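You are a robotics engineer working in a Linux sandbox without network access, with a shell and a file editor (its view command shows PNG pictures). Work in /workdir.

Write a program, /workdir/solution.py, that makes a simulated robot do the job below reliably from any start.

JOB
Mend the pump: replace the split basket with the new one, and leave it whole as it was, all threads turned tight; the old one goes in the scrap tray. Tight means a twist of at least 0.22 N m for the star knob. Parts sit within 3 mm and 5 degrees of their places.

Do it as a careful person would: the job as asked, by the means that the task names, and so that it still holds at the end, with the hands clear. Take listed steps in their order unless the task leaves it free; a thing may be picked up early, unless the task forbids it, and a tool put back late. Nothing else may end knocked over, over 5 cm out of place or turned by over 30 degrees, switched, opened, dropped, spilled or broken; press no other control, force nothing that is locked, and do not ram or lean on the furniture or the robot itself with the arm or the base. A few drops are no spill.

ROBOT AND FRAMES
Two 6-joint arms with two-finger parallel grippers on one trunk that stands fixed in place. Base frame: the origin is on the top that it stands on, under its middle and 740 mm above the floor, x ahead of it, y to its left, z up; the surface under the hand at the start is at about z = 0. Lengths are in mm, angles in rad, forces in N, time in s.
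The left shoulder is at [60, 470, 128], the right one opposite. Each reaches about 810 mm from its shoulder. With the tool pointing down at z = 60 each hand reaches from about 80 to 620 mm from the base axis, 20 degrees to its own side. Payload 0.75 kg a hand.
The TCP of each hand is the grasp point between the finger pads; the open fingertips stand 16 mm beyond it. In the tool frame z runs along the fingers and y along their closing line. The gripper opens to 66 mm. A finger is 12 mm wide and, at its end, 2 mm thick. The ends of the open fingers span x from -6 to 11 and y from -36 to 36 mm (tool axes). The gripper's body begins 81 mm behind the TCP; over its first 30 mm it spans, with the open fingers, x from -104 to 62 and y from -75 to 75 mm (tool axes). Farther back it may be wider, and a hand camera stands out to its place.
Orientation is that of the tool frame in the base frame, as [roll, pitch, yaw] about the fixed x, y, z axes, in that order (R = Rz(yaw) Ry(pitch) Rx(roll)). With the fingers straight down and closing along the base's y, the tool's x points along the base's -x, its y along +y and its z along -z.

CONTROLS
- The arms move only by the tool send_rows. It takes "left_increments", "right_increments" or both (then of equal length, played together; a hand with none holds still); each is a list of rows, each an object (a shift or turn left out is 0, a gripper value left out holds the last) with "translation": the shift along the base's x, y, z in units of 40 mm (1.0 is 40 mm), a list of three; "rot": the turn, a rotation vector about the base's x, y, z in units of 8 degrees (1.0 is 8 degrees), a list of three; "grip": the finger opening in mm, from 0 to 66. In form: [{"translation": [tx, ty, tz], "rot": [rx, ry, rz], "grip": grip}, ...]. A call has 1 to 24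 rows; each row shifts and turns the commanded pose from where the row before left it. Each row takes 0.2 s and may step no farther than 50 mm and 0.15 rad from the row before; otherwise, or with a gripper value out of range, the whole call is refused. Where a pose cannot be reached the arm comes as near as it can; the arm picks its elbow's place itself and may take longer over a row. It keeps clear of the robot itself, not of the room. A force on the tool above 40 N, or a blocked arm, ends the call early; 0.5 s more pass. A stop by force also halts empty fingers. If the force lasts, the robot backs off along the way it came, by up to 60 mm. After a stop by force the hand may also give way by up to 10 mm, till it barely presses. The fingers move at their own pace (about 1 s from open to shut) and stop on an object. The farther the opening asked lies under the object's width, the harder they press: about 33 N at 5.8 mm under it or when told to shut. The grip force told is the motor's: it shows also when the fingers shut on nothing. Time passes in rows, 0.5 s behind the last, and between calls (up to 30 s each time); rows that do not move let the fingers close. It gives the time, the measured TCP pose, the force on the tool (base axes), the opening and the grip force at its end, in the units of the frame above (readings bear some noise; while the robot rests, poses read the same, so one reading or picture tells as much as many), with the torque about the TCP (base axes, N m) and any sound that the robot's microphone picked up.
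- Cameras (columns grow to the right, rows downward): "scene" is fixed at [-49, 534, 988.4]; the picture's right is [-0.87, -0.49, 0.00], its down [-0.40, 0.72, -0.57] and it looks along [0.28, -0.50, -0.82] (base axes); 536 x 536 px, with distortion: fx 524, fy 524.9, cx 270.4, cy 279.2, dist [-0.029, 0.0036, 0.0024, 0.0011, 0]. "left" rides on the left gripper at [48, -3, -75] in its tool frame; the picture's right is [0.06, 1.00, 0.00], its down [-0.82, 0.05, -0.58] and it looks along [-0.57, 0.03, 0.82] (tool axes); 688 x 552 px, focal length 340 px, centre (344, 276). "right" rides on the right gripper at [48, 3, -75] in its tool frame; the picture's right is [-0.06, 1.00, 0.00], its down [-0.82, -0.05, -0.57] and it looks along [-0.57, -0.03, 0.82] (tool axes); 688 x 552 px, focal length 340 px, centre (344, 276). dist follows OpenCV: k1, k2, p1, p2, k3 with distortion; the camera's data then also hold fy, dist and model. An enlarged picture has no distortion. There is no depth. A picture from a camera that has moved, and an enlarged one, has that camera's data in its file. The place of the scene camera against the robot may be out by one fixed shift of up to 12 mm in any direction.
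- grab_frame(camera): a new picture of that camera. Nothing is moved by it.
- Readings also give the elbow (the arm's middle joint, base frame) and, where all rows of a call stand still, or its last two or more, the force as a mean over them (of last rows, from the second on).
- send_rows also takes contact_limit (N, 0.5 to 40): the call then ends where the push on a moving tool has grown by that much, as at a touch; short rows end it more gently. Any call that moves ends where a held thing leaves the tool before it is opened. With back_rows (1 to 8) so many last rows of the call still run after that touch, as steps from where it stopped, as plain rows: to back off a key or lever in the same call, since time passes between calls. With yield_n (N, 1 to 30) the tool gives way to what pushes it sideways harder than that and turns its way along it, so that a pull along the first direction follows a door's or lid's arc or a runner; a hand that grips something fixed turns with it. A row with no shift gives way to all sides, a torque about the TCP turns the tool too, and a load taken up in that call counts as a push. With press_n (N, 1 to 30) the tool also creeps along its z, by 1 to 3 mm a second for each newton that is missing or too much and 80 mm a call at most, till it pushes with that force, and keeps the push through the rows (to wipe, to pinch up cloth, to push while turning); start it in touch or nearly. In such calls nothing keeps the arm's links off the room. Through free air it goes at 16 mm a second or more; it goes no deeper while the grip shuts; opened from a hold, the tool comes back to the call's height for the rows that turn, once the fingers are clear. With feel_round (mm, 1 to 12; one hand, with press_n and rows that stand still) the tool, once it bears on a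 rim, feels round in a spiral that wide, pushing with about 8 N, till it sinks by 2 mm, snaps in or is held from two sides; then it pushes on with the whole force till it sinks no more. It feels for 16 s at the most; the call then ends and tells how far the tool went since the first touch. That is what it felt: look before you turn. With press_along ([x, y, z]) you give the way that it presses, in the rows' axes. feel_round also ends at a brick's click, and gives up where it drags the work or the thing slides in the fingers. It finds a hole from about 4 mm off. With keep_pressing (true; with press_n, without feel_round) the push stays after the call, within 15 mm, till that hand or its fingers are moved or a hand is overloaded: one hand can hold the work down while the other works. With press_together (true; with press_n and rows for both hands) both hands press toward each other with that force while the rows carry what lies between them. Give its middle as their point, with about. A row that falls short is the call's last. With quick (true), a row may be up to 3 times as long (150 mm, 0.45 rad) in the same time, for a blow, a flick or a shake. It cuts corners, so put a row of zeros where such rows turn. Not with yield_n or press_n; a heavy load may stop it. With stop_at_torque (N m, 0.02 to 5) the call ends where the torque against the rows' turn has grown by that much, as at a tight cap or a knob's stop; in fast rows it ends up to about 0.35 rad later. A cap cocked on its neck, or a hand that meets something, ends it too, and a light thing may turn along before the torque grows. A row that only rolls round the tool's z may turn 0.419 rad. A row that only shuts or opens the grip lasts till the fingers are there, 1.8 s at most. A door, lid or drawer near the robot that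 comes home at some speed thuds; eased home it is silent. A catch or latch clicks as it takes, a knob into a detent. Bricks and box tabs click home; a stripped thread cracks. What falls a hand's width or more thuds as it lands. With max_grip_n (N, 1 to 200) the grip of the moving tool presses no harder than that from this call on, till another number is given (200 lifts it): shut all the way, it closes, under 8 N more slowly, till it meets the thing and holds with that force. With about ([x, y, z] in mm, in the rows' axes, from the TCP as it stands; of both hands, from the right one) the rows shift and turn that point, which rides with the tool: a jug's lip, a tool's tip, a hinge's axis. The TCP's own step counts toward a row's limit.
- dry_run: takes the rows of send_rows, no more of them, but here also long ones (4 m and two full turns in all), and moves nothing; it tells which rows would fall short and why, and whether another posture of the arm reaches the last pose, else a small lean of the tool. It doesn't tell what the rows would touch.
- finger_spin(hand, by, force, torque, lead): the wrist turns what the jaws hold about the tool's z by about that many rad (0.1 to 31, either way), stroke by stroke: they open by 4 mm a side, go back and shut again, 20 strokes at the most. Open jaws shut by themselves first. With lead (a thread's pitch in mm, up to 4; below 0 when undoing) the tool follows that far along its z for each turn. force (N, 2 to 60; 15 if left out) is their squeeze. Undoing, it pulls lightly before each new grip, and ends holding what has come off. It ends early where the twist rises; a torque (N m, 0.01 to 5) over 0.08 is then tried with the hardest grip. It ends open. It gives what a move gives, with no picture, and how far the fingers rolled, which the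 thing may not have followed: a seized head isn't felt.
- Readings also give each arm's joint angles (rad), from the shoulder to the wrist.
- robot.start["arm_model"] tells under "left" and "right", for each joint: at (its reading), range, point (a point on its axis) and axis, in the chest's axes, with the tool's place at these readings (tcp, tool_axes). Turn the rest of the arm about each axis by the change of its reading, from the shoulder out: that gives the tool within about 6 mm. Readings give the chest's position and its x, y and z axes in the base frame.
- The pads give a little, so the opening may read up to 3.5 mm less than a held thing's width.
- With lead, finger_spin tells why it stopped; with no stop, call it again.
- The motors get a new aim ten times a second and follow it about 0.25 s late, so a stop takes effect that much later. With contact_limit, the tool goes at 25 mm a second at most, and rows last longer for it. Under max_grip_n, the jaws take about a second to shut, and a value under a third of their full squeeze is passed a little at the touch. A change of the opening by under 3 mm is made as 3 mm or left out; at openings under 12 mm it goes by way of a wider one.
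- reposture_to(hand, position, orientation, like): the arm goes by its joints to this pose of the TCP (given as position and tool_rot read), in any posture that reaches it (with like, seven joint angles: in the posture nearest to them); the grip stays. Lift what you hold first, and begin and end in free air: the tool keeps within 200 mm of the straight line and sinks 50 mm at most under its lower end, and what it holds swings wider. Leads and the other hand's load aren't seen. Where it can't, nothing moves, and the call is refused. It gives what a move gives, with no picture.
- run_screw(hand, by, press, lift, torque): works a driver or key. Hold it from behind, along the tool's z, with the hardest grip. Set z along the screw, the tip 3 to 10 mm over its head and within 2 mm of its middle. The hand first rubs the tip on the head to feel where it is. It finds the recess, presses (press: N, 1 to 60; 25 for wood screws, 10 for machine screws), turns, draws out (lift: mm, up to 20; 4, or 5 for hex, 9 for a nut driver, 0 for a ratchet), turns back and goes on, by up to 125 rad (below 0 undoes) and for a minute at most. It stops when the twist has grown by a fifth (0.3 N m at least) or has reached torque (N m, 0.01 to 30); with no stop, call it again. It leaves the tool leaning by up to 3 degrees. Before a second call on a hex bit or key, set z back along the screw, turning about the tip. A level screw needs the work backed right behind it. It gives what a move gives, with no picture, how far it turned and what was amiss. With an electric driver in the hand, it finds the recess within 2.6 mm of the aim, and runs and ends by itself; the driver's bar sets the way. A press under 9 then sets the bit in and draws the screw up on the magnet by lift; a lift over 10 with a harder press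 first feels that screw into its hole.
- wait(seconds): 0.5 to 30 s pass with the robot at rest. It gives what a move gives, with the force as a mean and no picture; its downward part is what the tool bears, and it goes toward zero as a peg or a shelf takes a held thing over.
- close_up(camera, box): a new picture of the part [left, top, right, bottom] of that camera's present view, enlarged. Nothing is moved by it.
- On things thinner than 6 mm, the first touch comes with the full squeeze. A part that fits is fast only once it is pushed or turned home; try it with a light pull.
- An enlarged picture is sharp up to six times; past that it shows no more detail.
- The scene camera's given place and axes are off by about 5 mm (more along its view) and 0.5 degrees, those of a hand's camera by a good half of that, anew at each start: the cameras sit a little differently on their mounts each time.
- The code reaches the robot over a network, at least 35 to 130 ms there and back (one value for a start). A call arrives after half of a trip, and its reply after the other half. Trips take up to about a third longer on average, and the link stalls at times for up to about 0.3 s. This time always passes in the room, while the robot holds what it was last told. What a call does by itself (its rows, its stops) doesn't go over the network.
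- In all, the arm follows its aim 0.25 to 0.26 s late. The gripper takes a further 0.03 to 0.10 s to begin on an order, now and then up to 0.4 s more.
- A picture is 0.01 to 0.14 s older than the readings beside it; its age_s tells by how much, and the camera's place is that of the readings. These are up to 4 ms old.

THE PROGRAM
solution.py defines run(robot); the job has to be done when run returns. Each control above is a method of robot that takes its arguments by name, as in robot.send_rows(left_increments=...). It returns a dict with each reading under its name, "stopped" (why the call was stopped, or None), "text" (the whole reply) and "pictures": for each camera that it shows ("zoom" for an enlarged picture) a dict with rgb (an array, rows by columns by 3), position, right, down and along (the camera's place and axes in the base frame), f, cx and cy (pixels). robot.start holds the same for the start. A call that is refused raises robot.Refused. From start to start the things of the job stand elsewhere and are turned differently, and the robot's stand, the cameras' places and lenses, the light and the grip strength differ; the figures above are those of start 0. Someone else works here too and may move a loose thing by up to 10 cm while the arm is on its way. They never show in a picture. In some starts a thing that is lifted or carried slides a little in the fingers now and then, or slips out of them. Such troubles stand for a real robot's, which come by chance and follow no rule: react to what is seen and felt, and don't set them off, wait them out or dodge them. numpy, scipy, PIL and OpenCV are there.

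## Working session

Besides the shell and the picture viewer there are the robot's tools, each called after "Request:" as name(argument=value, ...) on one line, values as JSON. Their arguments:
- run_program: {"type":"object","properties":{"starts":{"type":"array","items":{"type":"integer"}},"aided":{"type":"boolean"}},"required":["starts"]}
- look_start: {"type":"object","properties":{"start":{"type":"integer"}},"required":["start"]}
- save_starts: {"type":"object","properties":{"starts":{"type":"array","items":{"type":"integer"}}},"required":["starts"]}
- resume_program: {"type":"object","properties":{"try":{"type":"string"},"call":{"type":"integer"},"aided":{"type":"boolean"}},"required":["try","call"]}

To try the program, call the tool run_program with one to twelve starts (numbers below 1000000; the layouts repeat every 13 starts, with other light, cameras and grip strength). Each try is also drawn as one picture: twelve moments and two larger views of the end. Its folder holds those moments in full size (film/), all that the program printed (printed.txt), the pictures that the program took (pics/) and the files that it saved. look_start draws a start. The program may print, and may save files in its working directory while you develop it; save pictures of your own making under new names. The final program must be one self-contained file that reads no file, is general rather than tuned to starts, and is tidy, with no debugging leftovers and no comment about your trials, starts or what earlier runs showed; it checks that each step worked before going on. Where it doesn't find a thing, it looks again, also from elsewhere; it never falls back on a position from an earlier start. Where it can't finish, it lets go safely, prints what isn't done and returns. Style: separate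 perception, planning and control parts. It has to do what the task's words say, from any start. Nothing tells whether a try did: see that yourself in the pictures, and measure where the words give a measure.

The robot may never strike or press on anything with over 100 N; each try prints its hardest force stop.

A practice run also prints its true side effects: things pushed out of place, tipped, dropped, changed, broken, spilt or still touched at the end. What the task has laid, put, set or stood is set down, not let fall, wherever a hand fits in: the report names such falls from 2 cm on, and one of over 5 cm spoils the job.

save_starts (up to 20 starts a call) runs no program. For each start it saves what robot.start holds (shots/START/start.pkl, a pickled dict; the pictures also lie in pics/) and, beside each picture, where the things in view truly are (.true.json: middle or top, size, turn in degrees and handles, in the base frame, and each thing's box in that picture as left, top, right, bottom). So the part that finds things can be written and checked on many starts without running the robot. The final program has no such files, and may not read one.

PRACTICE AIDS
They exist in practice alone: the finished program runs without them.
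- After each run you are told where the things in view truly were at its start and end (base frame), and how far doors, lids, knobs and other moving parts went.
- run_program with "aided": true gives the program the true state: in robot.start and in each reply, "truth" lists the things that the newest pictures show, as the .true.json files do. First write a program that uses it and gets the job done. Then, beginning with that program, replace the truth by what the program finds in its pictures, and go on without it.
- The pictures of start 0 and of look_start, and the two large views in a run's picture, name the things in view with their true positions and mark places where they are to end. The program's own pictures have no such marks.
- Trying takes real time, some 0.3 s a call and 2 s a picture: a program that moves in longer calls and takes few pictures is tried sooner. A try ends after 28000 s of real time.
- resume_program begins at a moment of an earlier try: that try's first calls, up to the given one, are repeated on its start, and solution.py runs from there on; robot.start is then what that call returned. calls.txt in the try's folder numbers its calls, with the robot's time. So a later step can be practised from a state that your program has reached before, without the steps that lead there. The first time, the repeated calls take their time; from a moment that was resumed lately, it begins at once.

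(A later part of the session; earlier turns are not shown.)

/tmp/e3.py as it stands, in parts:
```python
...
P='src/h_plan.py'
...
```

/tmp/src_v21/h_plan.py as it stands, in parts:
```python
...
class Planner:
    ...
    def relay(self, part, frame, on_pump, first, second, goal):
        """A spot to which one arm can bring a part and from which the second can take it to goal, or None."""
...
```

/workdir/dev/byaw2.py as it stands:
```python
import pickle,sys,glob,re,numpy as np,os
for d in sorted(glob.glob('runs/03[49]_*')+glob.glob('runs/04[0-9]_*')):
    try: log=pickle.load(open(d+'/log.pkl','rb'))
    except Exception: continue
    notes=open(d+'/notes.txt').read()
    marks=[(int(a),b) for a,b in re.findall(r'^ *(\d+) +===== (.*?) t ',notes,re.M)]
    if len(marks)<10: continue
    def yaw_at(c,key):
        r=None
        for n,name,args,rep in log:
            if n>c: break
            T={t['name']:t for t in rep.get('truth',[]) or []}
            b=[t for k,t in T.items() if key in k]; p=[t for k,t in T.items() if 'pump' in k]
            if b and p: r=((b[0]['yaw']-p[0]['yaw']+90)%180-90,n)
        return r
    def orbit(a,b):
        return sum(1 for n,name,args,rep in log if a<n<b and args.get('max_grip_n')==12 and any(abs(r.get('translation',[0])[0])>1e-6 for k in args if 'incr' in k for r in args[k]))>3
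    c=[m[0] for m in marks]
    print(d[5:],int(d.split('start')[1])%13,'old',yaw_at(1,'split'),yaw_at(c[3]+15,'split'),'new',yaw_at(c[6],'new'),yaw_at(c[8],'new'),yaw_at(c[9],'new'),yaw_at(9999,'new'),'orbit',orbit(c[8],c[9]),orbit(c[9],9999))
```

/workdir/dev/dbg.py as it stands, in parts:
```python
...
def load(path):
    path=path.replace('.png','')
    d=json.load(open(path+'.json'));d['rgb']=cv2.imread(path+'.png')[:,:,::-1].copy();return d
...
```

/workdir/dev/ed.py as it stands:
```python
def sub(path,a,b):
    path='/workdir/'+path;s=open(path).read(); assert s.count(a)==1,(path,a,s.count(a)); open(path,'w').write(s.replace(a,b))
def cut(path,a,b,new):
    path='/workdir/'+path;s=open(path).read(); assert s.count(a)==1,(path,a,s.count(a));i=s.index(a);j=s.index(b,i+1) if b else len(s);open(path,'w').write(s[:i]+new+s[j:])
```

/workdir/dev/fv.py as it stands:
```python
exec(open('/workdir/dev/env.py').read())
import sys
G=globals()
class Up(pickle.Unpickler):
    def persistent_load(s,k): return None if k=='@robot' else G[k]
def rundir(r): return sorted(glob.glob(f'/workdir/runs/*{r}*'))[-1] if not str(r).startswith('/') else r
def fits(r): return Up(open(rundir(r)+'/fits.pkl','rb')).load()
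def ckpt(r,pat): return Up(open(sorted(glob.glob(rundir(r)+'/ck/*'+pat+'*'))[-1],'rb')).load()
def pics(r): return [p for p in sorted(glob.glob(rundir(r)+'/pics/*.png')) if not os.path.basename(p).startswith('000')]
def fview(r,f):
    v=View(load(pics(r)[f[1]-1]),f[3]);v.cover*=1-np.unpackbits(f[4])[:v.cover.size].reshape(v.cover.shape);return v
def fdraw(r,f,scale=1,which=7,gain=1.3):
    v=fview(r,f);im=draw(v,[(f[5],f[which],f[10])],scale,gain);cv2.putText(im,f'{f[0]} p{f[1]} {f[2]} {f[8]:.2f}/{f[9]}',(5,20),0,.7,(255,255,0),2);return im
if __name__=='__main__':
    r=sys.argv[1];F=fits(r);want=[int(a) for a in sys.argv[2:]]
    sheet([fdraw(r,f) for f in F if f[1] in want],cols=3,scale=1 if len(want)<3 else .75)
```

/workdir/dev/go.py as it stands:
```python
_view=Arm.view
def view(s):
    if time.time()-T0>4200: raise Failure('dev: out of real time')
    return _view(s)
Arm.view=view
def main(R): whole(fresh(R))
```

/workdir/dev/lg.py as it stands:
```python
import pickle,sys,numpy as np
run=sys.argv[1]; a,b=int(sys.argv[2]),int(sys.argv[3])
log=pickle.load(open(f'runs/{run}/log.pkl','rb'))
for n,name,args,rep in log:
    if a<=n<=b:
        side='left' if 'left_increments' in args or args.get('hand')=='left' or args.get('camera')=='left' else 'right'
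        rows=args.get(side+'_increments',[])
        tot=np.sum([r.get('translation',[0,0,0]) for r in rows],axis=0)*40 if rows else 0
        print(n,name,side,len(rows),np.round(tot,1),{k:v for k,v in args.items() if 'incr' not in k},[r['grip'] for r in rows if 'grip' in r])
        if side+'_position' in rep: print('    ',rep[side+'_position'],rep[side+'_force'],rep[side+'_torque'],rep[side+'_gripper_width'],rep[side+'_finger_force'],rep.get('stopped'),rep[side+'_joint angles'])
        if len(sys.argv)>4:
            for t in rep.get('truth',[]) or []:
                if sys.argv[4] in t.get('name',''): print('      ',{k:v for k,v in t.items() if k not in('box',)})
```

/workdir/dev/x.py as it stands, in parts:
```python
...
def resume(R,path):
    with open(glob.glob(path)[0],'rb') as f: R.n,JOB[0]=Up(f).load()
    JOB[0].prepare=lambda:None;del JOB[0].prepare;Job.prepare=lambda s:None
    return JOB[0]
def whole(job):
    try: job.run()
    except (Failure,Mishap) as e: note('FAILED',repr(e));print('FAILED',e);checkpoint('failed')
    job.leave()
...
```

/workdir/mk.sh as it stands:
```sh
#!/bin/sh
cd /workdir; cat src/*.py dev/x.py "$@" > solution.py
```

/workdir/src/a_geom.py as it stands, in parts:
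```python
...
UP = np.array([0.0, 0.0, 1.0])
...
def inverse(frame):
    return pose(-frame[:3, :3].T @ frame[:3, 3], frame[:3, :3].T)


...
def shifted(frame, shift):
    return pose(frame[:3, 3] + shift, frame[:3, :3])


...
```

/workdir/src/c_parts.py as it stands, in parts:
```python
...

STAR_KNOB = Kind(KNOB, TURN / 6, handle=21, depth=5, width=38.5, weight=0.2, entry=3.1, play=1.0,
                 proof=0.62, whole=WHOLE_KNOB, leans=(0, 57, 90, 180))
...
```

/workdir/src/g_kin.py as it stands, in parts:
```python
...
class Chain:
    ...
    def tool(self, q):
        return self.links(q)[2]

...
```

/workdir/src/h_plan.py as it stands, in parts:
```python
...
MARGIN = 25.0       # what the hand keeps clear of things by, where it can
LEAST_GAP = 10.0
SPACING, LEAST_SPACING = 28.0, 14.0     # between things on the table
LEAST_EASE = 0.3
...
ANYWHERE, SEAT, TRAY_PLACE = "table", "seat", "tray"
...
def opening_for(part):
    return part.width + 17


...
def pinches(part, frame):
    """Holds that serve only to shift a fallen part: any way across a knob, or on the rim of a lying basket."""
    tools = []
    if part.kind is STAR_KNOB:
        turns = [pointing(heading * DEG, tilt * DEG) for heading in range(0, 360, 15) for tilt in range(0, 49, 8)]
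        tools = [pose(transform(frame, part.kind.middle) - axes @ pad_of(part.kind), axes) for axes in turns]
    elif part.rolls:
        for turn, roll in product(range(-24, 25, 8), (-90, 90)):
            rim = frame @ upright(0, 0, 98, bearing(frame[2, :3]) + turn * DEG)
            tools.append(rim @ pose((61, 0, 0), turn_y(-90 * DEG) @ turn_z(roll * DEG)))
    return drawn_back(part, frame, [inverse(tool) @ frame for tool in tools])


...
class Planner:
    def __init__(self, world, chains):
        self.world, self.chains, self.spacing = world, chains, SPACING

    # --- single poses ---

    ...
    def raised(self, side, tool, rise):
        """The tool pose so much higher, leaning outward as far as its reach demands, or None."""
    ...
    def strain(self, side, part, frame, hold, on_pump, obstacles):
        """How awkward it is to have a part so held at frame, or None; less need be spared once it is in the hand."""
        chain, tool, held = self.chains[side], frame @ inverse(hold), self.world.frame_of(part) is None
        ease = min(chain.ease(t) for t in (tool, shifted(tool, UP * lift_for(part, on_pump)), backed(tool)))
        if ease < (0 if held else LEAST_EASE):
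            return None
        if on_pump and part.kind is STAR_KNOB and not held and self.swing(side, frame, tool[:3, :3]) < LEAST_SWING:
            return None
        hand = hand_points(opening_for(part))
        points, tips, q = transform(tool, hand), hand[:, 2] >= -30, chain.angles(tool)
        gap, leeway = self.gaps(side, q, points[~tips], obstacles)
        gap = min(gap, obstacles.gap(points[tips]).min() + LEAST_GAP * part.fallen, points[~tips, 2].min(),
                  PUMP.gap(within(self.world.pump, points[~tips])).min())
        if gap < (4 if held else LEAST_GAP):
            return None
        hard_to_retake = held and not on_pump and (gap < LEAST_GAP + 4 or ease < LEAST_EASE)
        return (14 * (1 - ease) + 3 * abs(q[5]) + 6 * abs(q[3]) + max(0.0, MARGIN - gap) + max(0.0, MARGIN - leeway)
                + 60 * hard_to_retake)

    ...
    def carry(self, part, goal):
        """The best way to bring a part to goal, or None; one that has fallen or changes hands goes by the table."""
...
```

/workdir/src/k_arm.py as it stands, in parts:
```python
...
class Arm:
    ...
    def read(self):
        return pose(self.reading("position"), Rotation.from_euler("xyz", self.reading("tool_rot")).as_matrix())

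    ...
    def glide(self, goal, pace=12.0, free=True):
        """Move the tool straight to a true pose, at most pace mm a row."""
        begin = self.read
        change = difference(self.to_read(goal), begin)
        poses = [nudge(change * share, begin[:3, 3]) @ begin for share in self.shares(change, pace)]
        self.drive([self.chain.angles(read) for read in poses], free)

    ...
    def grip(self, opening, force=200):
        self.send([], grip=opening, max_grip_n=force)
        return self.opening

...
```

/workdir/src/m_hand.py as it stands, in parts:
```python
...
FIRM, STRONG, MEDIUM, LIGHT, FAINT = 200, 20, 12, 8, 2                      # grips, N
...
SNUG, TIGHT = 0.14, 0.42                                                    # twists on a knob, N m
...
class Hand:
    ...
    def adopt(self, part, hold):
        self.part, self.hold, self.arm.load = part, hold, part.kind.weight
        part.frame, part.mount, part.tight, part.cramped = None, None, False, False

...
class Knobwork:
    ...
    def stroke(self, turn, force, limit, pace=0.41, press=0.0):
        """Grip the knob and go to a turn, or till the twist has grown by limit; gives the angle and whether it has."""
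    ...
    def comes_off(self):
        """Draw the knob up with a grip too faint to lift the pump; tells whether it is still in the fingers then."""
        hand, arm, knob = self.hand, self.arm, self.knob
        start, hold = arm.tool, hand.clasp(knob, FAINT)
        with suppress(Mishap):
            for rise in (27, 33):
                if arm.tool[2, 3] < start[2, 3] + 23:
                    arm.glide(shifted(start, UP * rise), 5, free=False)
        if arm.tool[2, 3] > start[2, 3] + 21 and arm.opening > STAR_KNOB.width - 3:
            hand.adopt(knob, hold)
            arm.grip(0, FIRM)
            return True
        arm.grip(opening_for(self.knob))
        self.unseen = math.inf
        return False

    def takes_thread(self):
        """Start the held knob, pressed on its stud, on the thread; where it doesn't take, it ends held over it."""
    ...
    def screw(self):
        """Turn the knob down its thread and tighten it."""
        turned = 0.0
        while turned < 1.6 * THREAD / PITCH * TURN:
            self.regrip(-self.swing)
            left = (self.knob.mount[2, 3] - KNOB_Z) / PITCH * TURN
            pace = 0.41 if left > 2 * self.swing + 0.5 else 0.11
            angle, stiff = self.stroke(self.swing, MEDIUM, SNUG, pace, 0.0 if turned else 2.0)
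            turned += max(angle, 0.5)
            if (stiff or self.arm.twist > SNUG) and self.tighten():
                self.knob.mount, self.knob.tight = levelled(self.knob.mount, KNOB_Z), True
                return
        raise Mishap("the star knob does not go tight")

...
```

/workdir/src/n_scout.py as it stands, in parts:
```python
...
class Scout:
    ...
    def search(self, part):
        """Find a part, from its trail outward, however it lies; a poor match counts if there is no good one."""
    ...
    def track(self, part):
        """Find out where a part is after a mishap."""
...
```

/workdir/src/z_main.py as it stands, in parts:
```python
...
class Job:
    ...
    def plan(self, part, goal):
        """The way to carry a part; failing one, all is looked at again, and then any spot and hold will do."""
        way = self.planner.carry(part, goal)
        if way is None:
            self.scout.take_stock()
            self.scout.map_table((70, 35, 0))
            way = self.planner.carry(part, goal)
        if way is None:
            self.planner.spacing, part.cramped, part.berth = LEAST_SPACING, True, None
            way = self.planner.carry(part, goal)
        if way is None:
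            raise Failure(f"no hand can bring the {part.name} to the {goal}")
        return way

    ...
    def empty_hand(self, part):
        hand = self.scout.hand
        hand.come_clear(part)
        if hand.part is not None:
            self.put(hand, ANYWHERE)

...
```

```bash
cd /workdir && python3 - <<'E'
exec(open('dev/ed.py').read())
sub('src/m_hand.py','''                if arm.tool[2, 3] < start[2, 3] + 23:
                    arm.glide(shifted(start, UP * rise), 5, free=False)
''','''                goal = hand.planner.raised(hand.side, start, rise)
                if arm.tool[2, 3] < start[2, 3] + 23:
                    arm.glide(shifted(start, UP * rise) if goal is None else goal, 5, free=False)
''')
sub('src/m_hand.py','''            pace = 0.41 if left > 2 * self.swing + 0.5 else 0.11
            angle, stiff = self.stroke(self.swing, MEDIUM, SNUG, pace, 0.0 if turned else 2.0)
''','''            force, pace = (LIGHT, 0.41) if left > 2 * self.swing + 0.5 else (MEDIUM, 0.11)
            angle, stiff = self.stroke(self.swing, force, SNUG, pace, 0.0 if turned else 2.0)
''')
sub('src/h_plan.py','''for heading in range(0, 360, 15) for tilt in range(0, 49, 8)]''','''for heading in range(0, 360, 15) for tilt in range(-48, 49, 8)]''')
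sub('src/h_plan.py','''LEAST_GAP = 10.0
''','''LEAST_GAP, TIGHTEST_GAP = 10.0, 4.0
''')
sub('src/h_plan.py','''        self.world, self.chains, self.spacing = world, chains, SPACING
''','''        self.world, self.chains, self.spacing = world, chains, SPACING
        self.rescue_gap = LEAST_GAP     # what the hand keeps clear of things by at a fallen part
''')
sub('src/h_plan.py','''        if gap < (4 if held else LEAST_GAP):''','''        if gap < (TIGHTEST_GAP if held else self.rescue_gap if part.fallen else LEAST_GAP):''')
sub('src/z_main.py','''            self.planner.spacing, part.cramped, part.berth = LEAST_SPACING, True, None
''','''            self.planner.spacing, self.planner.rescue_gap = LEAST_SPACING, TIGHTEST_GAP
            part.cramped, part.berth = True, None
''')
E
awk 'length>120{print FILENAME": "FNR}' src/*.py
cat > /tmp/p1.py <<'E'
exec(open('/workdir/dev/fv.py').read().split('if __name__')[0])
import time
n,job=ckpt('042_start213','failed')
w,pl=job.world,job.planner
k=[p for p in w.knobs if p.fallen][0]
for g in (10,4):
    pl.rescue_gap=g;t=time.time();c=pl.carry(k,SEAT);print(g,c and (c.cost,c.side,c.relay is not None and c.relay[:3,3].round(),(k.frame@inverse(c.hold)).round(2)),time.time()-t)
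E
python3 /tmp/p1.py; cat dev/x.py | sed -n 1,148p | cut -c1-210
```

```text
10 None 2.531913995742798
4 (np.float64(352.1298316974106), 'right', array([ 380., -300.,   28.]), array([[  0.67,  -0.  ,  -0.74, 285.67],
       [ -0.  ,  -1.  ,   0.  , -74.96],
       [ -0.74,  -0.  ,  -0.67,  25.3 ],
       [  0.  ,   0.  ,   0.  ,   1.  ]])) 3.8516111373901367

# ---------------- dev harness ----------------
import pickle,time,os,traceback,functools,glob
np.set_printoptions(precision=1,suppress=True,linewidth=220)
G=globals()
class Rec:
    """logs calls; keeps notes in a file instead of stdout"""
    def __init__(s,robot):
        s.r=robot;s.start=robot.start;s.Refused=robot.Refused;s.log=[];s.truth=robot.start.get('truth');s.n=0;s.pics=0;s.t=robot.start.get('t',0);s.known={}
    def __getattr__(s,name):
        f=getattr(s.r,name)
        def g(**k):
            s.n+=1
            try: r=f(**k)
            except s.Refused as e:
                note('REFUSED',name,e);raise
            s.t=r.get('t',s.t)
            if r.get('pictures'): s.pics+=1
            if 'truth' in r:s.truth=r['truth']
            if 'truth' in r: watch(s,r)
            s.log.append((s.n,name,k,{a:(b if a!='pictures' else {c:{x:y for x,y in p.items() if x!='rgb'} for c,p in b.items()}) for a,b in r.items()}))
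            extra=[l for l in r['text'].split('\n') if l and not l.startswith(('left_','right_','t:','chest','taken','left joints allow','right joints allow','hardest press','stops so far'))]
            if extra and name!='grab_frame' and name!='close_up': note('   REPLY',name,extra)
            return r
        return g
    def save(s): pickle.dump(s.log,open('log.pkl','wb'))
def watch(s,r):
    T=r['truth'];T=T['things'] if isinstance(T,dict) else T;job=JOB[0]
    held=[h.part.name for h in job.hands.values() if h.part is not None] if job else []
    for t in T:
        if 'centre' not in t or t['name'] in held:continue
        old=s.known.setdefault(t['name'],[]);c=np.array(t['centre'])
        near=min(old,key=lambda o:length(o-c),default=None)
        if near is None or length(near-c)>6:
            if near is not None: note('WATCH',t['name'],near,'->',c,t['yaw'],t.get('tilt'))
            old.append(c)
NOTE=open('notes.txt','w');REC=[None];JOB=[None];DEPTH=[0]
def note(*a): print(f'{REC[0].n if REC[0] else 0:4d}',' '*DEPTH[0],*a,file=NOTE,flush=True)
def tthings(name):
    T=REC[0].truth or []
    if isinstance(T,dict): T=T['things']
    return [t for t in T if t['name']==name]
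def tinfo(name): return [(t.get('centre',t.get('top')),t['yaw'],t.get('tilt')) for t in tthings(name)]
def d6(d): return np.r_[d[:3],np.degrees(d[3:])]
def brief(f): return None if f is None else np.r_[f[:3,3],math.degrees(yaw_of(f)),math.degrees(lean_of(f))]
def show(a,tag,goal=None):
    note(tag,'p',a.tool[:3,3],'' if goal is None else d6(difference(a.tool,goal)),'F',a.reading('force'),'tw %.2f'%a.twist,'w',a.opening,a.reading('finger_force'))
class Pk(pickle.Pickler):
    def persistent_id(s,o):
        if o is REC[0]: return '@robot'
        if isinstance(o,(type,Kind,Shape)):
            for k,v in G.items():
                if v is o and (not isinstance(o,type) or o.__module__==Job.__module__): return k
class Up(pickle.Unpickler):
    def persistent_load(s,k): return REC[0] if k=='@robot' else G[k]
def dump(obj,path):
    with open(path,'wb') as f: Pk(f).dump(obj)
def checkpoint(tag):
    os.makedirs('ck',exist_ok=True);dump((REC[0].n,JOB[0]),f'ck/{REC[0].n:04d}_{tag}.pkl')
def trace(cls,name,after=None,before=None):
    f=getattr(cls,name)
    @functools.wraps(f)
    def g(s,*a,**k):
        if before: before(s,*a,**k)
        DEPTH[0]+=1
        try: r=f(s,*a,**k)
        except (Mishap,Failure) as e:
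            if not getattr(e,'told',0): e.told=1;note('!!',type(e).__name__,name,e)
            raise
        finally: DEPTH[0]-=1
        if after: after(s,r,*a,**k)
        return r
    setattr(cls,name,g)
FITS=[]
def keepfit(tag,view,shape,frame,fit,others):
    FITS.append((REC[0].n,REC[0].pics,tag,view.frame.copy(),np.packbits(view.cover<400),shape,frame,fit.frame,fit.support,fit.count,list(others)))
_fit_part=fit_part
def fit_part(view,kind,frame,doubt,pivot,others=(),radius=15):
    f=_fit_part(view,kind,frame,doubt,pivot,others,radius);keepfit('part',view,kind.shape,frame,f,others)
    note('fit part %.2f/%d'%(f.support,f.count),d6(difference(f.frame,frame)),'pic',REC[0].pics);return f
def _m(s,r,view,shape,frame,drift,others=()):
    keepfit('match',view,shape,frame,r[0],others);note('match',s.side,drift,'%.2f/%d'%(r[0].support,r[0].count),d6(difference(r[0].frame,frame)),'pic',REC[0].pics)
trace(Arm,'match',_m)
trace(Arm,'locate',lambda s,r,*a,**k:note('-> ',brief(r),'err',d6(s.error.at(s.q,s.load))))
trace(Arm,'calibrate',lambda s,r,*a:note('calibrate',s.side,r,s.mount[:3,3]))
trace(Arm,'settle',lambda s,r,goal,*a,**k:show(s,'settled',goal))
trace(Arm,'sweep',lambda s,r,goals,*a,**k:show(s,f'swept {s.side} {len(goals)}',goals[-1]))
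trace(Arm,'send')
DRIVES=[]
_drive=Arm.drive
def drive(s,postures,free=True,**o):
    s.sync();q0=s.q;a0=s.chain.angles(s.aim);st=s.friction.state.copy();aims=[];send=s.send
    def spy(steps,*a,**k):
        p=s.aim
        for x in steps: p=nudge(x,p[:3,3])@p;aims.append(s.chain.angles(p))
        return send(steps,*a,**k)
    s.send=spy
    try: return _drive(s,postures,free,**o)
    finally:
        del s.send;DRIVES.append(dict(n=REC[0].n,side=s.side,q0=q0,a0=a0,due=postures[-1],aims=np.array(aims),q=s.q,free=free,load=s.load,state=st,burden=s.chain.burden(s.q)))
Arm.drive=drive
def _believed(s,r,part,*a,**k):
    f=s.world.frame_of(part)
    note(part.name,'believed',None if f is None else brief(f@pose(UP*part.kind.shape.edges[:,2].max()/2)),'true',tinfo(part.name))
trace(Hand,'see_closely',_believed)
trace(Knobwork,'look',lambda s,r:(_believed(s,r,s.knob),note('pump true',tinfo('pool pump'))))
trace(Hand,'see_hold',lambda s,r,view:note('held',s.part.name,brief(s.arm.tool@s.hold@pose(UP*s.part.kind.shape.edges[:,2].max()/2)),'true',tinfo(s.part.name),'hold',s.hold[:3,3]))
trace(Knobwork,'stroke',lambda s,r,turn,*a:(show(s.arm,'stroke %.2f -> %.2f %s z%.1f'%(turn,r[0],r[1],s.knob.mount[2,3]),s.grasp(s.turn))))
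trace(Hand,'clasp',lambda s,r,*a:show(s.arm,'clasp'))
trace(Hand,'lift',lambda s,r,*a:show(s.arm,'lifted'))
trace(Hand,'lower',lambda s,r,frame,beyond:show(s.arm,'lowered %.1f'%r,s.over(frame,0)))
trace(Knobwork,'comes_off',lambda s,r,*a:show(s.arm,'comes_off %s'%r))
for _n in('screw','tighten','unscrew'): trace(Knobwork,_n,before=(lambda n:lambda s,*a,**k:note('#',n,'swing %.2f'%s.swing))(_n))
for _n in('take','set_down','fit_on','reach','travel'): trace(Hand,_n,before=(lambda n:lambda s,*a,**k:n=='travel' or note('#',n,s.side))(_n))
trace(Scout,'find',_believed,lambda s,part,*a:note('# find',part.name))
trace(Scout,'find_pump',lambda s,r,*a:note('pump',brief(s.world.pump),'true',tinfo('strainer lid'),tinfo('pool pump')),lambda s,*a:note('# find pump'))
trace(Job,'plan',lambda s,r,part,goal:note('plan',r.side,'tilt %.0f cost %.0f'%(math.degrees(math.acos(min(1,-r.hold[2,2])))*np.sign(1e-9-r.hold[0,2]),r.cost),brief(r.relay)))
trace(Job,'is_seated',lambda s,r,part:(note('seated',r,brief(part.mount)),_believed(s,r,part)))
trace(Job,'is_in_tray',lambda s,r,part:note('in tray',r))
trace(Job,'empty_hand',before=lambda s,part:(note('# EMPTY HAND'),checkpoint('mishap')))
trace(Scout,'track',_believed,lambda s,part:note('# TRACK',part.name))
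trace(Scout,'sees_on_pump',lambda s,r,part:note('on pump',r))
trace(Scout,'search',before=lambda s,part:note('# SEARCH',part.name))
trace(Scout,'sightings',lambda s,r,view,part,c,half:note('sightings',c,half,'pic',REC[0].pics,' | '.join('%.2f/%d %s'%(g.support,g.count,brief(g.frame@pose(part.kind.middle))) for g in r[:3])))
trace(Scout,'inspect',lambda s,r,part,side,p,sup:(note('INSPECT',r>=sup,'%.2f'%r,'mount' if part.mount is not None else 'fallen' if part.fallen else 'standing'),_believed(s,r,part)))
_fit_freely=fit_freely
def fit_freely(view,kind,frame,others,radius):
    f=_fit_freely(view,kind,frame,others,radius);keepfit('free',view,kind.whole,frame,f,others)
    note('fit free %.2f/%d'%(f.support,f.count),d6(difference(f.frame@pose(kind.middle),frame@pose(kind.middle))),'pic',REC[0].pics);return f
_followed=followed
def followed(view,news,shape,period,proof,frame,taken,others):
    r=_followed(view,news,shape,period,proof,frame,taken,others)
    if r is not frame: note('FOLLOWED',len(shape.edges),brief(frame),'->',brief(r),'pic',REC[0].pics)
    return r
_roll=Arm.roll
def roll(s,angle,*a,**k):
    r=_roll(s,angle,*a,**k)
    if abs(angle-.03)<1e-9: note('tw %.2f'%s.twist)
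    return r
Arm.roll=roll
_run=run
def _b(s,part,goal):
    checkpoint(part.name.replace(' ','_')+'_'+goal);note('=====',part.name,goal,'t',REC[0].t,'real %.0f'%(time.time()-T0))
trace(Job,'bring',before=_b)
trace(Job,'carry')
T0=time.time()
def fresh(R):
    JOB[0]=Job(R);return JOB[0]
```

```bash
cd /workdir && cp -r src bak/src_043 && cat > /tmp/r.py <<'E'
def main(R):
    job=resume(R,'/workdir/runs/042_start213/ck/0445*');job.planner.rescue_gap=LEAST_GAP
    part=job.steps[0][0];job.empty_hand(part);job.scout.track(part)
    whole(job)
E
./mk.sh /tmp/r.py; tail -3 runs/042_start213/calls.txt; grep -n "^44[3-7] " runs/042_start213/calls.txt
```

```text
486 1085.4 s grab_frame
487 1085.5 s grab_frame
488 1091.0 s send_rows
443:443 975.1 s send_rows
444:444 977.6 s send_rows
445:445 977.7 s grab_frame
446:446 979.0 s send_rows
447:447 981.0 s send_rows
```

Request:
resume_program(try="042_start213", call=445, aided=true)

```text
start 213: the program ran to its end; ended at 1890 s after 388 calls; force stops 0; side effects: none; picture: runs/043_start213/film.png
truly, at the start (base frame, mm): pool pump middle [191.0, -97.0, 117.0], turned -85.0 degrees; new basket middle [431.0, -334.0, 64.0], turned -77.0 degrees; strainer lid middle [184.0, -24.0, 184.0], turned -85.0 degrees; clamp bar middle [184.0, -24.0, 216.0], turned 5.0 degrees; star knob middle [101.0, -32.0, 237.0], turned -85.0 degrees; star knob middle [268.0, -16.0, 237.0], turned -85.0 degrees; split basket middle [184.0, -24.0, 117.0], turned -85.0 degrees; scrap tray top [400.0, 185.0, 4.0], turned -90.0 degrees; garden sliding door middle [567.0, 763.0, 394.0], slid to 1250.0 (shut 0.0, open 1250.0); scrap tray middle [400.0, 185.0, 18.0], turned -90.0 degrees
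truly, at the end (base frame, mm): pool pump middle [160.0, -94.0, 117.0], turned -77.0 degrees; new basket middle [143.0, -23.0, 117.0], turned 103.0 degrees; strainer lid middle [142.0, -23.0, 184.0], turned -76.0 degrees; clamp bar middle [143.0, -22.0, 216.0], turned 13.0 degrees; star knob middle [62.0, -42.0, 237.0], turned -83.0 degrees; star knob middle [225.0, -3.0, 237.0], turned 174.0 degrees; split basket middle [401.0, 184.0, 68.0], turned -40.0 degrees; scrap tray top [400.0, 185.0, 4.0], turned -90.0 degrees; garden sliding door middle [567.0, 763.0, 394.0], slid to 1250.0 (shut 0.0, open 1250.0)
truly, parts that move: garden sliding door slides from 0 (shut) to 1250 (open) mm: 1250 at the start, 1250 to 1250 on the way, 1250 at the end
While bringing the star knob to the seat: the star knob is not where it was.
real 1551 steps left 0
```

```bash
cd /workdir && grep -n "WATCH\|!!\|=====\|plan \|REPLY" runs/043_start213/notes.txt | cut -c1-190 | head -60
```

```text
2: 446    WATCH star knob [377.   4.  15.] -> [274. -73.  15.] -64.0 180
36: 459  ===== star knob seat t 1020.1 real 744
66: 488    plan right tilt -133 cost 352 [ 380.2 -299.7   28.   175.6  178.4]
76: 492    plan right tilt -135 cost 357 [ 380.6 -300.5   28.5  174.4  176.7]
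93: 515      WATCH star knob [274. -73.  15.] -> [ 377. -297.   15.] -65.0 180
109: 521    plan right tilt 144 cost 306 None
119: 525    plan right tilt 136 cost 304 None
136: 546      WATCH star knob [ 377. -297.   15.] -> [ 374. -293.   20.] 148.0 90
152: 552    plan right tilt -56 cost 144 None
162: 556    plan right tilt -48 cost 124 None
196: 584    plan right tilt 8 cost 21 None
207: 588    plan right tilt 8 cost 21 None
233: 613       WATCH star knob [274. -73.  15.] -> [269. -16. 245.] 154.0 0
236: 616          REPLY send_rows ['stopped in row 9 (right hand): the held thing left the tool; the commanded pose is now the measured one']
237: 616       !! Mishap send stopped in row 9 (right hand): the held thing left the tool; the commanded pose is now the measured one
304: 680        WATCH star knob [269. -16. 245.] -> [269. -16. 238.] 52.0 0
317: 690           REPLY send_rows ['stopped in row 4 (right hand): the torque grew by the amount asked; the commanded pose is now the measured one']
335: 702  ===== star knob seat t 1651.4 real 1296
336: 703    plan right tilt 0 cost 9 None
347: 707    plan right tilt 0 cost 11 None
373: 727       WATCH star knob [269. -16. 245.] -> [101. -32. 245.] -85.0 0
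376: 730       WATCH star knob [101. -32. 245.] -> [106. -31. 251.] -85.0 3
377: 731       WATCH pool pump [192. -97. 117.] -> [180. -88. 124.] -77.0 10
378: 731       WATCH new basket [184. -23. 117.] -> [163. -17. 124.] 103.0 10
379: 731       WATCH strainer lid [184. -24. 184.] -> [174. -15. 190.] -76.0 10
380: 731       WATCH clamp bar [184. -24. 216.] -> [179. -14. 222.] 13.0 10
381: 731       WATCH star knob [106. -31. 251.] -> [104. -31. 265.] -86.0 10
382: 731       WATCH star knob [269. -16. 238.] -> [264.   6. 229.] 174.0 10
383: 732       WATCH pool pump [180. -88. 124.] -> [160. -93. 117.] -77.0 0
384: 732       WATCH new basket [163. -17. 124.] -> [143. -23. 117.] 103.0 0
385: 732       WATCH strainer lid [174. -15. 190.] -> [143. -23. 184.] -76.0 0
386: 732       WATCH clamp bar [179. -14. 222.] -> [143. -23. 216.] 13.0 0
387: 732       WATCH star knob [101. -32. 245.] -> [ 62. -42. 245.] -102.0 0
388: 732       WATCH star knob [264.   6. 229.] -> [225.  -3. 237.] 174.0 0
395: 735       !! Mishap see_closely the star knob is not where it was
425: 748    plan right tilt 0 cost 0 None
431: 750    plan right tilt 0 cost 0 None
441: 760         REPLY send_rows ['stopped in row 8 (right hand): the held thing left the tool; the commanded pose is now the measured one']
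442: 760      !! Mishap send stopped in row 8 (right hand): the held thing left the tool; the commanded pose is now the measured one
477: 788       WATCH star knob [ 62. -42. 245.] -> [ 62. -42. 238.] 129.0 0
481: 793          REPLY send_rows ['stopped in row 8 (right hand): the torque grew by the amount asked; the commanded pose is now the measured one']
```

```bash
cd /workdir && awk '$1>=716 && $1<=734' runs/043_start213/notes.txt | grep -v "WATCH\|fit part\|match\| -> \[" | cut -c1-190; python3 dev/lg.py 043_start213 724 732 knob | grep -v "'centre': \[2[0-9][0-9]" | cut -c1-190
```

```text
 716     lifted p [379.5  -0.8  58.9]  F [3.8, 5.7, 0.6] tw -0.00 w 36.8 33.2
 717     held star knob [380.2   0.2  51.1 -78.6   0.7] true [([376.0, 2.0, 53.0], -79.0, 1), ([269.0, -16.0, 237.0], 166.0, 0)] hold [-1.3  0.  21.2]
 718    swept right 3 p [103.2 -39.1 266.2] [-1.7 -1.9 -1.6 -0.2 -0.  -0.1] F [-0.8, -3.3, -2.5] tw -0.04 w 36.8 32.5
 719    # fit_on right
 720     held star knob [103.2 -37.9 258.7 -50.5   0.2] true [([100.0, -35.0, 260.0], -51.0, 0), ([269.0, -16.0, 237.0], 166.0, 0)] hold [-1.2  0.1 21. ]
 720     ->  [188.5 -27.6   0.  -84.2   0. ] err [ 3.4  1.  -0.1  0.5 -2.4 -0.1]
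 720     settled p [103.2 -39.1 266.4] [-1.7 -1.9  0.  -0.3  0.  -0.5] F [-0.8, -3.3, -2.5] tw -0.04 w 36.8 32.5
 722     held star knob [104.2 -37.7 250.3 -50.    0.3] true [([101.0, -34.0, 251.0], -50.0, 0), ([269.0, -16.0, 237.0], 166.0, 0)] hold [-0.9  0.1 20.8]
 722     ->  [188.5 -27.6   0.  -84.3   0. ] err [ 3.5  1.   0.1  0.5 -2.5  0. ]
 723     settled p [104.5 -36.5 257.6] [-0.4  0.5  0.3  0.3 -0.2  0.1] F [1.2, 4.4, 1.8] tw 0.01 w 36.8 32.6
 726     lowered -0.1 p [104.4 -37.4 251.1] [-0.5 -0.4 -0.1  0.4 -0.1 -0.4] F [0.1, 3.7, 8.1] tw -0.03 w 36.5 31.8
 727     stroke 0.60 -> 0.58 False z230.4 p [103.2 -37.  250.5] [-1.6 -0.9 -5.9  0.5  0.4 -0. ] F [-1.7, 0.6, -4.4] tw 0.03 w 36.5 31.4
 729      clasp p [103.1 -37.  250.3]  F [0.8, 4.0, 5.6] tw -0.01 w 36.5 2.9
 732     comes_off False p [101.7 -33.5 272.9]  F [0.2, 2.7, -1.1] tw -0.03 w 55.4 0.1
 732     # reach right
 734       swept right 1 p [104.4 -34.1 291.4] [-0.6  1.9  0.   0.1  0.   0.2] F [1.1, 5.4, 3.7] tw 0.01 w 55.4 0.1
724 send_rows right 4 [ 0.1 -0.1 -3.1] {} []
     [100.8, -38.1, 251.0] [-0.6, -4.1, -9.8] [0.01, 0.01, 0.02] 36.5 31.7 None [1.454, 0.284, 0.0, 1.115, 0.049, 1.759, -0.012]
       {'name': 'star knob', 'centre': [101.0, -32.0, 245.0], 'size': [40.0, 40.0, 29.0], 'yaw': -51.0, 'tilt': 0, 'foot_top_z': [230.0, 259.0]}
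725 send_rows right 4 [-0.2  0.1 -4.6] {} []
     [101.0, -38.5, 251.1] [-0.3, 0.0, -0.1] [-0.1, 0.07, 0.01] 36.5 31.2 None [1.456, 0.272, 0.0, 1.131, 0.045, 1.742, -0.012]
       {'name': 'star knob', 'centre': [101.0, -33.0, 245.0], 'size': [40.0, 40.0, 29.0], 'yaw': -51.0, 'tilt': 1, 'foot_top_z': [230.0, 260.0]}
726 send_rows right 5 [ 0.1  0.2 -3.3] {} []
     [100.9, -38.4, 251.0] [0.1, 3.7, 8.1] [-0.14, 0.05, -0.02] 36.5 31.8 None [1.456, 0.267, 0.0, 1.14, 0.045, 1.731, -0.005]
       {'name': 'star knob', 'centre': [101.0, -33.0, 245.0], 'size': [40.0, 40.0, 29.0], 'yaw': -51.0, 'tilt': 1, 'foot_top_z': [230.0, 260.0]}
727 send_rows right 4 [0. 0. 0.] {'max_grip_n': 200, 'stop_at_torque': 0.42} [0.0]
     [99.8, -37.9, 250.5] [-1.7, 0.6, -4.4] [-0.22, -0.47, 0.03] 36.5 31.4 None [1.459, 0.267, 0.0, 1.141, 0.044, 1.728, 0.581]
       {'name': 'star knob', 'centre': [101.0, -32.0, 245.0], 'size': [40.0, 40.0, 29.0], 'yaw': -85.0, 'tilt': 0, 'foot_top_z': [230.0, 259.0]}
728 send_rows right 4 [-1.5 -0.   3.5] {} []
     [99.7, -37.9, 250.5] [0.2, 4.8, 7.7] [-0.27, -0.17, 0.01] 36.5 31.6 None [1.459, 0.267, 0.0, 1.141, 0.044, 1.728, 0.585]
       {'name': 'star knob', 'centre': [101.0, -32.0, 245.0], 'size': [40.0, 40.0, 29.0], 'yaw': -85.0, 'tilt': 0, 'foot_top_z': [230.0, 259.0]}
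729 send_rows right 1 [0 0 0] {'max_grip_n': 2} [0.0]
     [99.7, -37.9, 250.3] [0.8, 4.0, 5.6] [-0.1, 0.04, -0.01] 36.5 2.9 None [1.459, 0.265, 0.0, 1.143, 0.044, 1.726, 0.585]
       {'name': 'star knob', 'centre': [101.0, -32.0, 245.0], 'size': [40.0, 40.0, 29.0], 'yaw': -85.0, 'tilt': 0, 'foot_top_z': [230.0, 259.0]}
730 send_rows right 11 [ 0.1 -0.7 27. ] {} []
     [105.6, -36.5, 258.2] [2.2, -1.6, -13.6] [0.04, 0.19, -0.02] 36.8 3.0 None [1.45, 0.321, 0.0, 1.035, 0.037, 1.829, 0.585]
       {'name': 'star knob', 'centre': [106.0, -31.0, 251.0], 'size': [40.0, 40.0, 29.0], 'yaw': -85.0, 'tilt': 3, 'foot_top_z': [236.0, 267.0]}
731 send_rows right 10 [-0.8 -0.2  7.1] {} []
     [103.5, -36.8, 270.3] [1.7, -8.6, -21.8] [0.27, 0.38, -0.02] 36.5 1.5 None [1.454, 0.321, 0.0, 0.995, 0.038, 1.857, 0.592]
       {'name': 'star knob', 'centre': [104.0, -31.0, 265.0], 'size': [40.0, 40.0, 29.0], 'yaw': -86.0, 'tilt': 10, 'foot_top_z': [246.0, 283.0]}
732 send_rows right 1 [0 0 0] {'max_grip_n': 200} [55.5]
     [98.5, -34.5, 273.1] [0.2, 2.7, -1.1] [-0.1, 0.02, -0.03] 55.4 0.1 None [1.463, 0.321, 0.0, 0.984, 0.045, 1.855, 0.592]
       {'name': 'star knob', 'centre': [62.0, -42.0, 245.0], 'size': [40.0, 40.0, 29.0], 'yaw': -102.0, 'tilt': 0, 'foot_top_z': [230.0, 259.0]}
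```

```bash
cd /workdir && awk '$1>=706 && $1<=717' runs/043_start213/notes.txt | grep -v "WATCH\|match" | cut -c1-190; python3 dev/lg.py 043_start213 710 716 | cut -c1-190; cat > /tmp/h.py <<'E'
import glob,re,numpy as np
Z=[]
for f in sorted(glob.glob('/workdir/runs/03[49]_*/notes.txt')+glob.glob('/workdir/runs/04*/notes.txt')):
    L=open(f).read().split('\n')
    for i,l in enumerate(L):
        if '# fit_on' in l:
            for m in L[i:i+4]:
                if 'held star knob' in m:
                    z=float(m.split('hold [')[1].strip(' ]').split()[2]); Z.append((z,f.split('/')[3],l.split()[0])); break
z=np.array([a[0] for a in Z]); print(len(z),np.percentile(z,[0,2,10,50,90,98,100])); print(sorted(Z)[:6])
E
python3 /tmp/h.py
```

```text
 706     swept right 1 p [ 303.5 -114.1  230.1] [-0.7 -1.1 -1.9  0.   0.   0.1] F [-0.1, -0.6, -0.1] tw -0.04 w 55.4 0.0
 707     ->  [381.1   1.4   0.  -78.2   0. ] err [ 3.5  0.1  0.9 -0.6 -2.3  0.7]
 707    star knob believed [381.1   1.4  13.4 -78.2   0. ] true [([377.0, 4.0, 15.0], -78.0, 0), ([269.0, -16.0, 237.0], 166.0, 0)]
 707    plan right tilt 0 cost 11 None
 707    # take right
 707     # reach right
 709       swept right 2 p [381.3   2.9  64.1] [ 0.2  1.4  3.1  0.3 -0.2 -0.2] F [-0.4, 0.3, 0.5] tw 0.02 w 55.4 0.1
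 710       ->  [380.9   1.1   0.  -78.    0. ] err [ 2.7  1.3 -0.8 -0.8 -2.4  0.5]
 710      star knob believed [380.9   1.1  13.4 -78.    0. ] true [([377.0, 4.0, 15.0], -78.0, 0), ([269.0, -16.0, 237.0], 166.0, 0)]
 710      settled p [381.3   2.9  64. ] [ 0.4  1.8  3.   0.3 -0.2 -0.2] F [-0.4, 0.3, 0.5] tw 0.02 w 55.4 0.1
 714      settled p [381.4   1.5  24.8] [ 0.5  0.4 -1.2  0.1 -0.1  0. ] F [3.3, 4.6, 0.9] tw 0.01 w 55.4 0.1
 715     clasp p [380.1  -0.1  22. ]  F [-1.7, -2.5, -0.2] tw 0.01 w 36.8 32.9
 716     lifted p [379.5  -0.8  58.9]  F [3.8, 5.7, 0.6] tw -0.00 w 36.8 33.2
 717      fit part 1.00/53 [ 1.1  1.7  3.5 -0.  -0.1 -0.5] pic 68
 717     held star knob [380.2   0.2  51.1 -78.6   0.7] true [([376.0, 2.0, 53.0], -79.0, 1), ([269.0, -16.0, 237.0], 166.0, 0)] hold [-1.3  0.  21.2]
710 grab_frame right 0 0 {'camera': 'right'} []
711 send_rows right 10 [  0.3   0.6 -35. ] {} []
     [379.0, -0.5, 29.2] [-1.5, -3.5, -0.8] [-0.01, 0.04, 0.01] 55.4 0.0 None [0.96, 0.902, 0.0, 0.798, 0.04, 1.454, -0.005]
712 send_rows right 5 [ 0.  -0.1 -0.5] {} []
     [379.1, 0.6, 30.5] [-3.1, -3.9, -1.1] [0.03, 0.04, 0.0] 55.4 0.0 None [0.96, 0.902, 0.0, 0.794, 0.042, 1.454, -0.002]
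713 send_rows right 5 [-0.4 -0.2 -1.2] {} []
     [377.3, -1.7, 24.2] [-3.4, -4.3, -0.7] [0.14, -0.02, 0.0] 55.4 0.0 None [0.96, 0.902, 0.0, 0.815, 0.044, 1.442, -0.009]
714 send_rows right 5 [0.4 0.3 0.9] {} []
     [378.7, 0.2, 25.6] [3.3, 4.6, 0.9] [0.02, 0.04, 0.01] 55.4 0.1 None [0.96, 0.906, 0.0, 0.801, 0.042, 1.445, -0.005]
715 send_rows right 1 [0 0 0] {'max_grip_n': 200} [0.0]
     [377.4, -1.4, 22.8] [-1.7, -2.5, -0.2] [0.14, -0.04, 0.0] 36.8 32.9 None [0.96, 0.906, 0.0, 0.812, 0.042, 1.442, -0.005]
716 send_rows right 9 [-1.7 -2.1 36.3] {} []
     [376.8, -2.1, 59.8] [3.8, 5.7, 0.6] [-0.08, 0.08, 0.0] 36.8 33.2 None [0.96, 0.883, 0.0, 0.73, 0.042, 1.552, -0.002]
117 [21.    23.496 24.5   26.4   27.8   29.208 33.5  ]
[(21.0, '043_start213', '719'), (22.5, '034_start151', '502'), (23.4, '042_start210', '693'), (23.7, '041_start202', '392'), (23.9, '040_start190', '494'), (24.0, '042_start216', '504')]
```

```bash
cd /workdir && cat > /tmp/h.py <<'E'
import glob,re,pickle,numpy as np,collections
rows=[]
for f in sorted(glob.glob('/workdir/runs/03[49]_*/notes.txt')+glob.glob('/workdir/runs/04*/notes.txt')):
    L=open(f).read().split('\n'); R=[]
    for l in L:
        m=re.search(r'stroke (\S+) -> (\S+) (\w+) z(\S+) p \[(.*?)\] \[(.*?)\] F .* w (\S+) (\S+)',l)
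        if m:
            e=[float(x) for x in m[6].split()]; w=float(m[7]); F=float(m[8])
            if 5<F<12 and abs(float(m[1])-0.6)>.01: R.append((e[2],w,F,np.hypot(e[0],e[1])))
    if R:
        R=np.array(R); rows.append(np.c_[R[:,0],R[:,1]-np.median(R[:,1]),R[:,1]])
R=np.vstack(rows)
for lo in range(-8,10):
    s=R[(R[:,0]>=lo)&(R[:,0]<lo+1)]
    if len(s): print(lo,len(s),np.round(np.percentile(s[:,1],[0,10,50,90]),1),np.round(s[:,2].min(),1))
E
python3 /tmp/h.py; grep -h -B1 "comes_off" runs/04[0-2]*/notes.txt | grep clasp | awk '{print $(NF-1)}' | sort | uniq -c | tr '\n' ' '
```

```text
-8 2 [-2.1 -2.  -1.8 -1.6] 36.2
-7 1 [-1.8 -1.8 -1.8 -1.8] 36.7
-6 6 [-1.3 -1.2 -0.5  0. ] 37.2
-5 20 [-1.3 -1.  -0.5  0. ] 36.8
-4 70 [-1.3 -0.6  0.   0.5] 37.1
-3 185 [-1.  -0.5  0.   0.4] 37.9
-2 424 [-1.  -0.6  0.   0.5] 37.8
-1 643 [-1.  -0.5  0.   0.6] 37.8
0 754 [-1.1 -0.5  0.   0.7] 37.4
1 493 [-0.8 -0.5  0.   0.7] 37.8
2 215 [-1.  -0.5  0.   0.7] 37.9
3 83 [-0.8 -0.4  0.   0.6] 37.9
4 24 [-0.8 -0.7  0.2  0.7] 37.9
5 4 [-0.5 -0.4 -0.   0.7] 38.0
6 3 [0.  0.  0.  0.7] 38.0
7 1 [0. 0. 0. 0.] 38.0
      1 38.5       1 39.4 
```

```bash
cd /workdir && cat > dev/pull.py <<'E'
import glob,sys,pickle,numpy as np
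R=[]
for d in sorted(sum([glob.glob(f'/workdir/runs/{p}_*') for p in sys.argv[1:]],[])):
    try: log=pickle.load(open(d+'/log.pkl','rb'))
    except Exception: continue
    for i,(n,name,a,r) in enumerate(log):
        if a.get('max_grip_n')==2:
            s='left' if 'left_increments' in a else 'right'; z0=r[s+'_position'][2]; j=i+1; P=[]
            while 'max_grip_n' not in log[j][2]:
                rr=log[j][3]
                if log[j][1]=='send_rows': P.append((rr[s+'_position'][2]-z0,rr[s+'_gripper_width'],bool(rr['stopped'])))
                j+=1
            took=log[j][2][s+'_increments'][0]['grip']==0
            R.append((took,r[s+'_gripper_width'],P[0][0],P[-1][0],P[-1][1],P[-1][2],len(P),d[-12:],n))
for took in (True,False):
    A=np.array([r[1:7] for r in R if r[0]==took],float); print('took',took,len(A),'stopped',A[:,4].sum(),'two',(A[:,5]>1).sum())
    for k,nm in enumerate(('w0','rise1','rise','w')): print('  ',nm,np.percentile(A[:,k],[0,2,10,50,90,98,100]).round(1))
print([r for r in R if not r[0] and r[4]>33])
E
python3 dev/pull.py 034 039 040 041 042 043
```

```text
took True 123 stopped 0.0 two 2
   w0 [37.4 38.2 38.3 38.8 39.4 39.5 39.5]
   rise1 [21.7 23.1 25.  26.6 28.8 30.9 32.4]
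   rise [22.5 23.8 25.3 26.6 29.1 32.1 35.1]
   w [37.4 38.2 38.3 38.8 39.4 39.5 39.5]
took False 126 stopped 123.0 two 3
   w0 [36.5 38.2 38.3 38.6 39.4 39.4 39.5]
   rise1 [ 7.9 18.7 23.8 26.2 28.3 29.8 30.5]
   rise [12.5 19.8 23.8 26.2 28.3 29.8 30.5]
   w [10.  10.7 16.2 23.1 27.8 34.8 38.4]
[(False, 38.9, 19.900000000000034, 19.900000000000034, 38.4, False, 1, '034_start145', 246), (False, 38.3, 11.5, 12.5, 38.3, False, 2, '042_start213', 439), (False, 36.5, 7.899999999999977, 20.0, 36.5, False, 2, '043_start213', 729)]
```

```bash
cd /workdir && python3 - <<'E'
exec(open('dev/ed.py').read())
cut('src/m_hand.py','''        with suppress(Mishap):
            for rise in (27, 33):''','''        arm.grip(opening_for(self.knob))
        self.unseen = math.inf''','''        with suppress(Mishap):
            for rise in (27, 33):
                goal = hand.planner.raised(hand.side, start, rise)
                arm.glide(shifted(start, UP * rise) if goal is None else goal, 5, free=False)
                if not 14 < arm.tool[2, 3] - start[2, 3] < 23 or arm.opening < STAR_KNOB.width - 3:
                    break
        if arm.opening > STAR_KNOB.width - 3:
            if arm.tool[2, 3] > start[2, 3] + 21:
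                hand.adopt(knob, hold)
                arm.grip(0, FIRM)
                return True
            arm.glide(start, 5, free=False)
''')
sub('src/c_parts.py','handle=21, depth=5,','handle=21, depth=8,')
E
grep -n "def comes_off" -A22 src/m_hand.py; grep -n "depth" src/*.py | grep -v "^src/[bd]_\|e_scan" | cut -c1-160; awk 'length>120{print FILENAME": "FNR}' src/*.py; ./mk.sh dev/go.py; rm -rf bak/src_044; cp -r src bak/src_044
```

```text
336:    def comes_off(self):
337-        """Draw the knob up with a grip too faint to lift the pump; tells whether it is still in the fingers then."""
338-        hand, arm, knob = self.hand, self.arm, self.knob
339-        start, hold = arm.tool, hand.clasp(knob, FAINT)
340-        with suppress(Mishap):
341-            for rise in (27, 33):
342-                goal = hand.planner.raised(hand.side, start, rise)
343-                arm.glide(shifted(start, UP * rise) if goal is None else goal, 5, free=False)
344-                if not 14 < arm.tool[2, 3] - start[2, 3] < 23 or arm.opening < STAR_KNOB.width - 3:
345-                    break
346-        if arm.opening > STAR_KNOB.width - 3:
347-            if arm.tool[2, 3] > start[2, 3] + 21:
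348-                hand.adopt(knob, hold)
349-                arm.grip(0, FIRM)
350-                return True
351-            arm.glide(start, 5, free=False)
352-        arm.grip(opening_for(self.knob))
353-        self.unseen = math.inf
354-        return False
355-
356-    def takes_thread(self):
357-        """Start the held knob, pressed on its stud, on the thread; where it doesn't take, it ends held over it."""
358-        self.hand.part = None
src/c_parts.py:63:    depth: float = 0.0     # the tool's z there
src/c_parts.py:85:STAR_KNOB = Kind(KNOB, TURN / 6, handle=21, depth=8, width=38.5, weight=0.2, entry=3.1, play=1.0,
src/c_parts.py:87:CLAMP_BAR = Kind(BAR, math.pi, handle=8.5, depth=11, width=25.6, flat=True, weight=2.0, entry=24.6, play=1.0,
src/c_parts.py:89:STRAINER_LID = Kind(LID, 0.0, handle=43.5, depth=8, width=35, weight=1.5, entry=7.0, play=1.5,
src/c_parts.py:91:STRAINER_BASKET = Kind(BASKET, math.pi, handle=115, depth=5, width=8.5, flat=True, entry=16.0, play=2.0,
src/e_hand.py:33:    guesses = [guess for depth in range(-14, 15, 2)
src/e_hand.py:34:               for guess in best_shifts(view, shape, pose(depth * given[:3, 2]), 54, keep=1)]
src/h_plan.py:34:    return np.array([0.0 if kind is STAR_KNOB else 2.5, 0.0, kind.depth])
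src/h_plan.py:63:        depths = [shifted(deepest, UP * back) for back in range(0, 15 - part.kind.depth, 3)]
src/h_plan.py:64:        yield from [hold for hold in depths if transform(frame @ inverse(hold), hand)[:, 2].min() > floor + 1.5
src/k_arm.py:269:        depth = max(80.0, view.project(transform(frame, shape.edges[:, :3].mean(0)))[1])
src/k_arm.py:270:        radius = 1000 * math.sqrt(np.trace(own[3:, 3:])) + 1000 * math.sqrt(np.trace((own + loose)[:3, :3]) / 3) / depth
```

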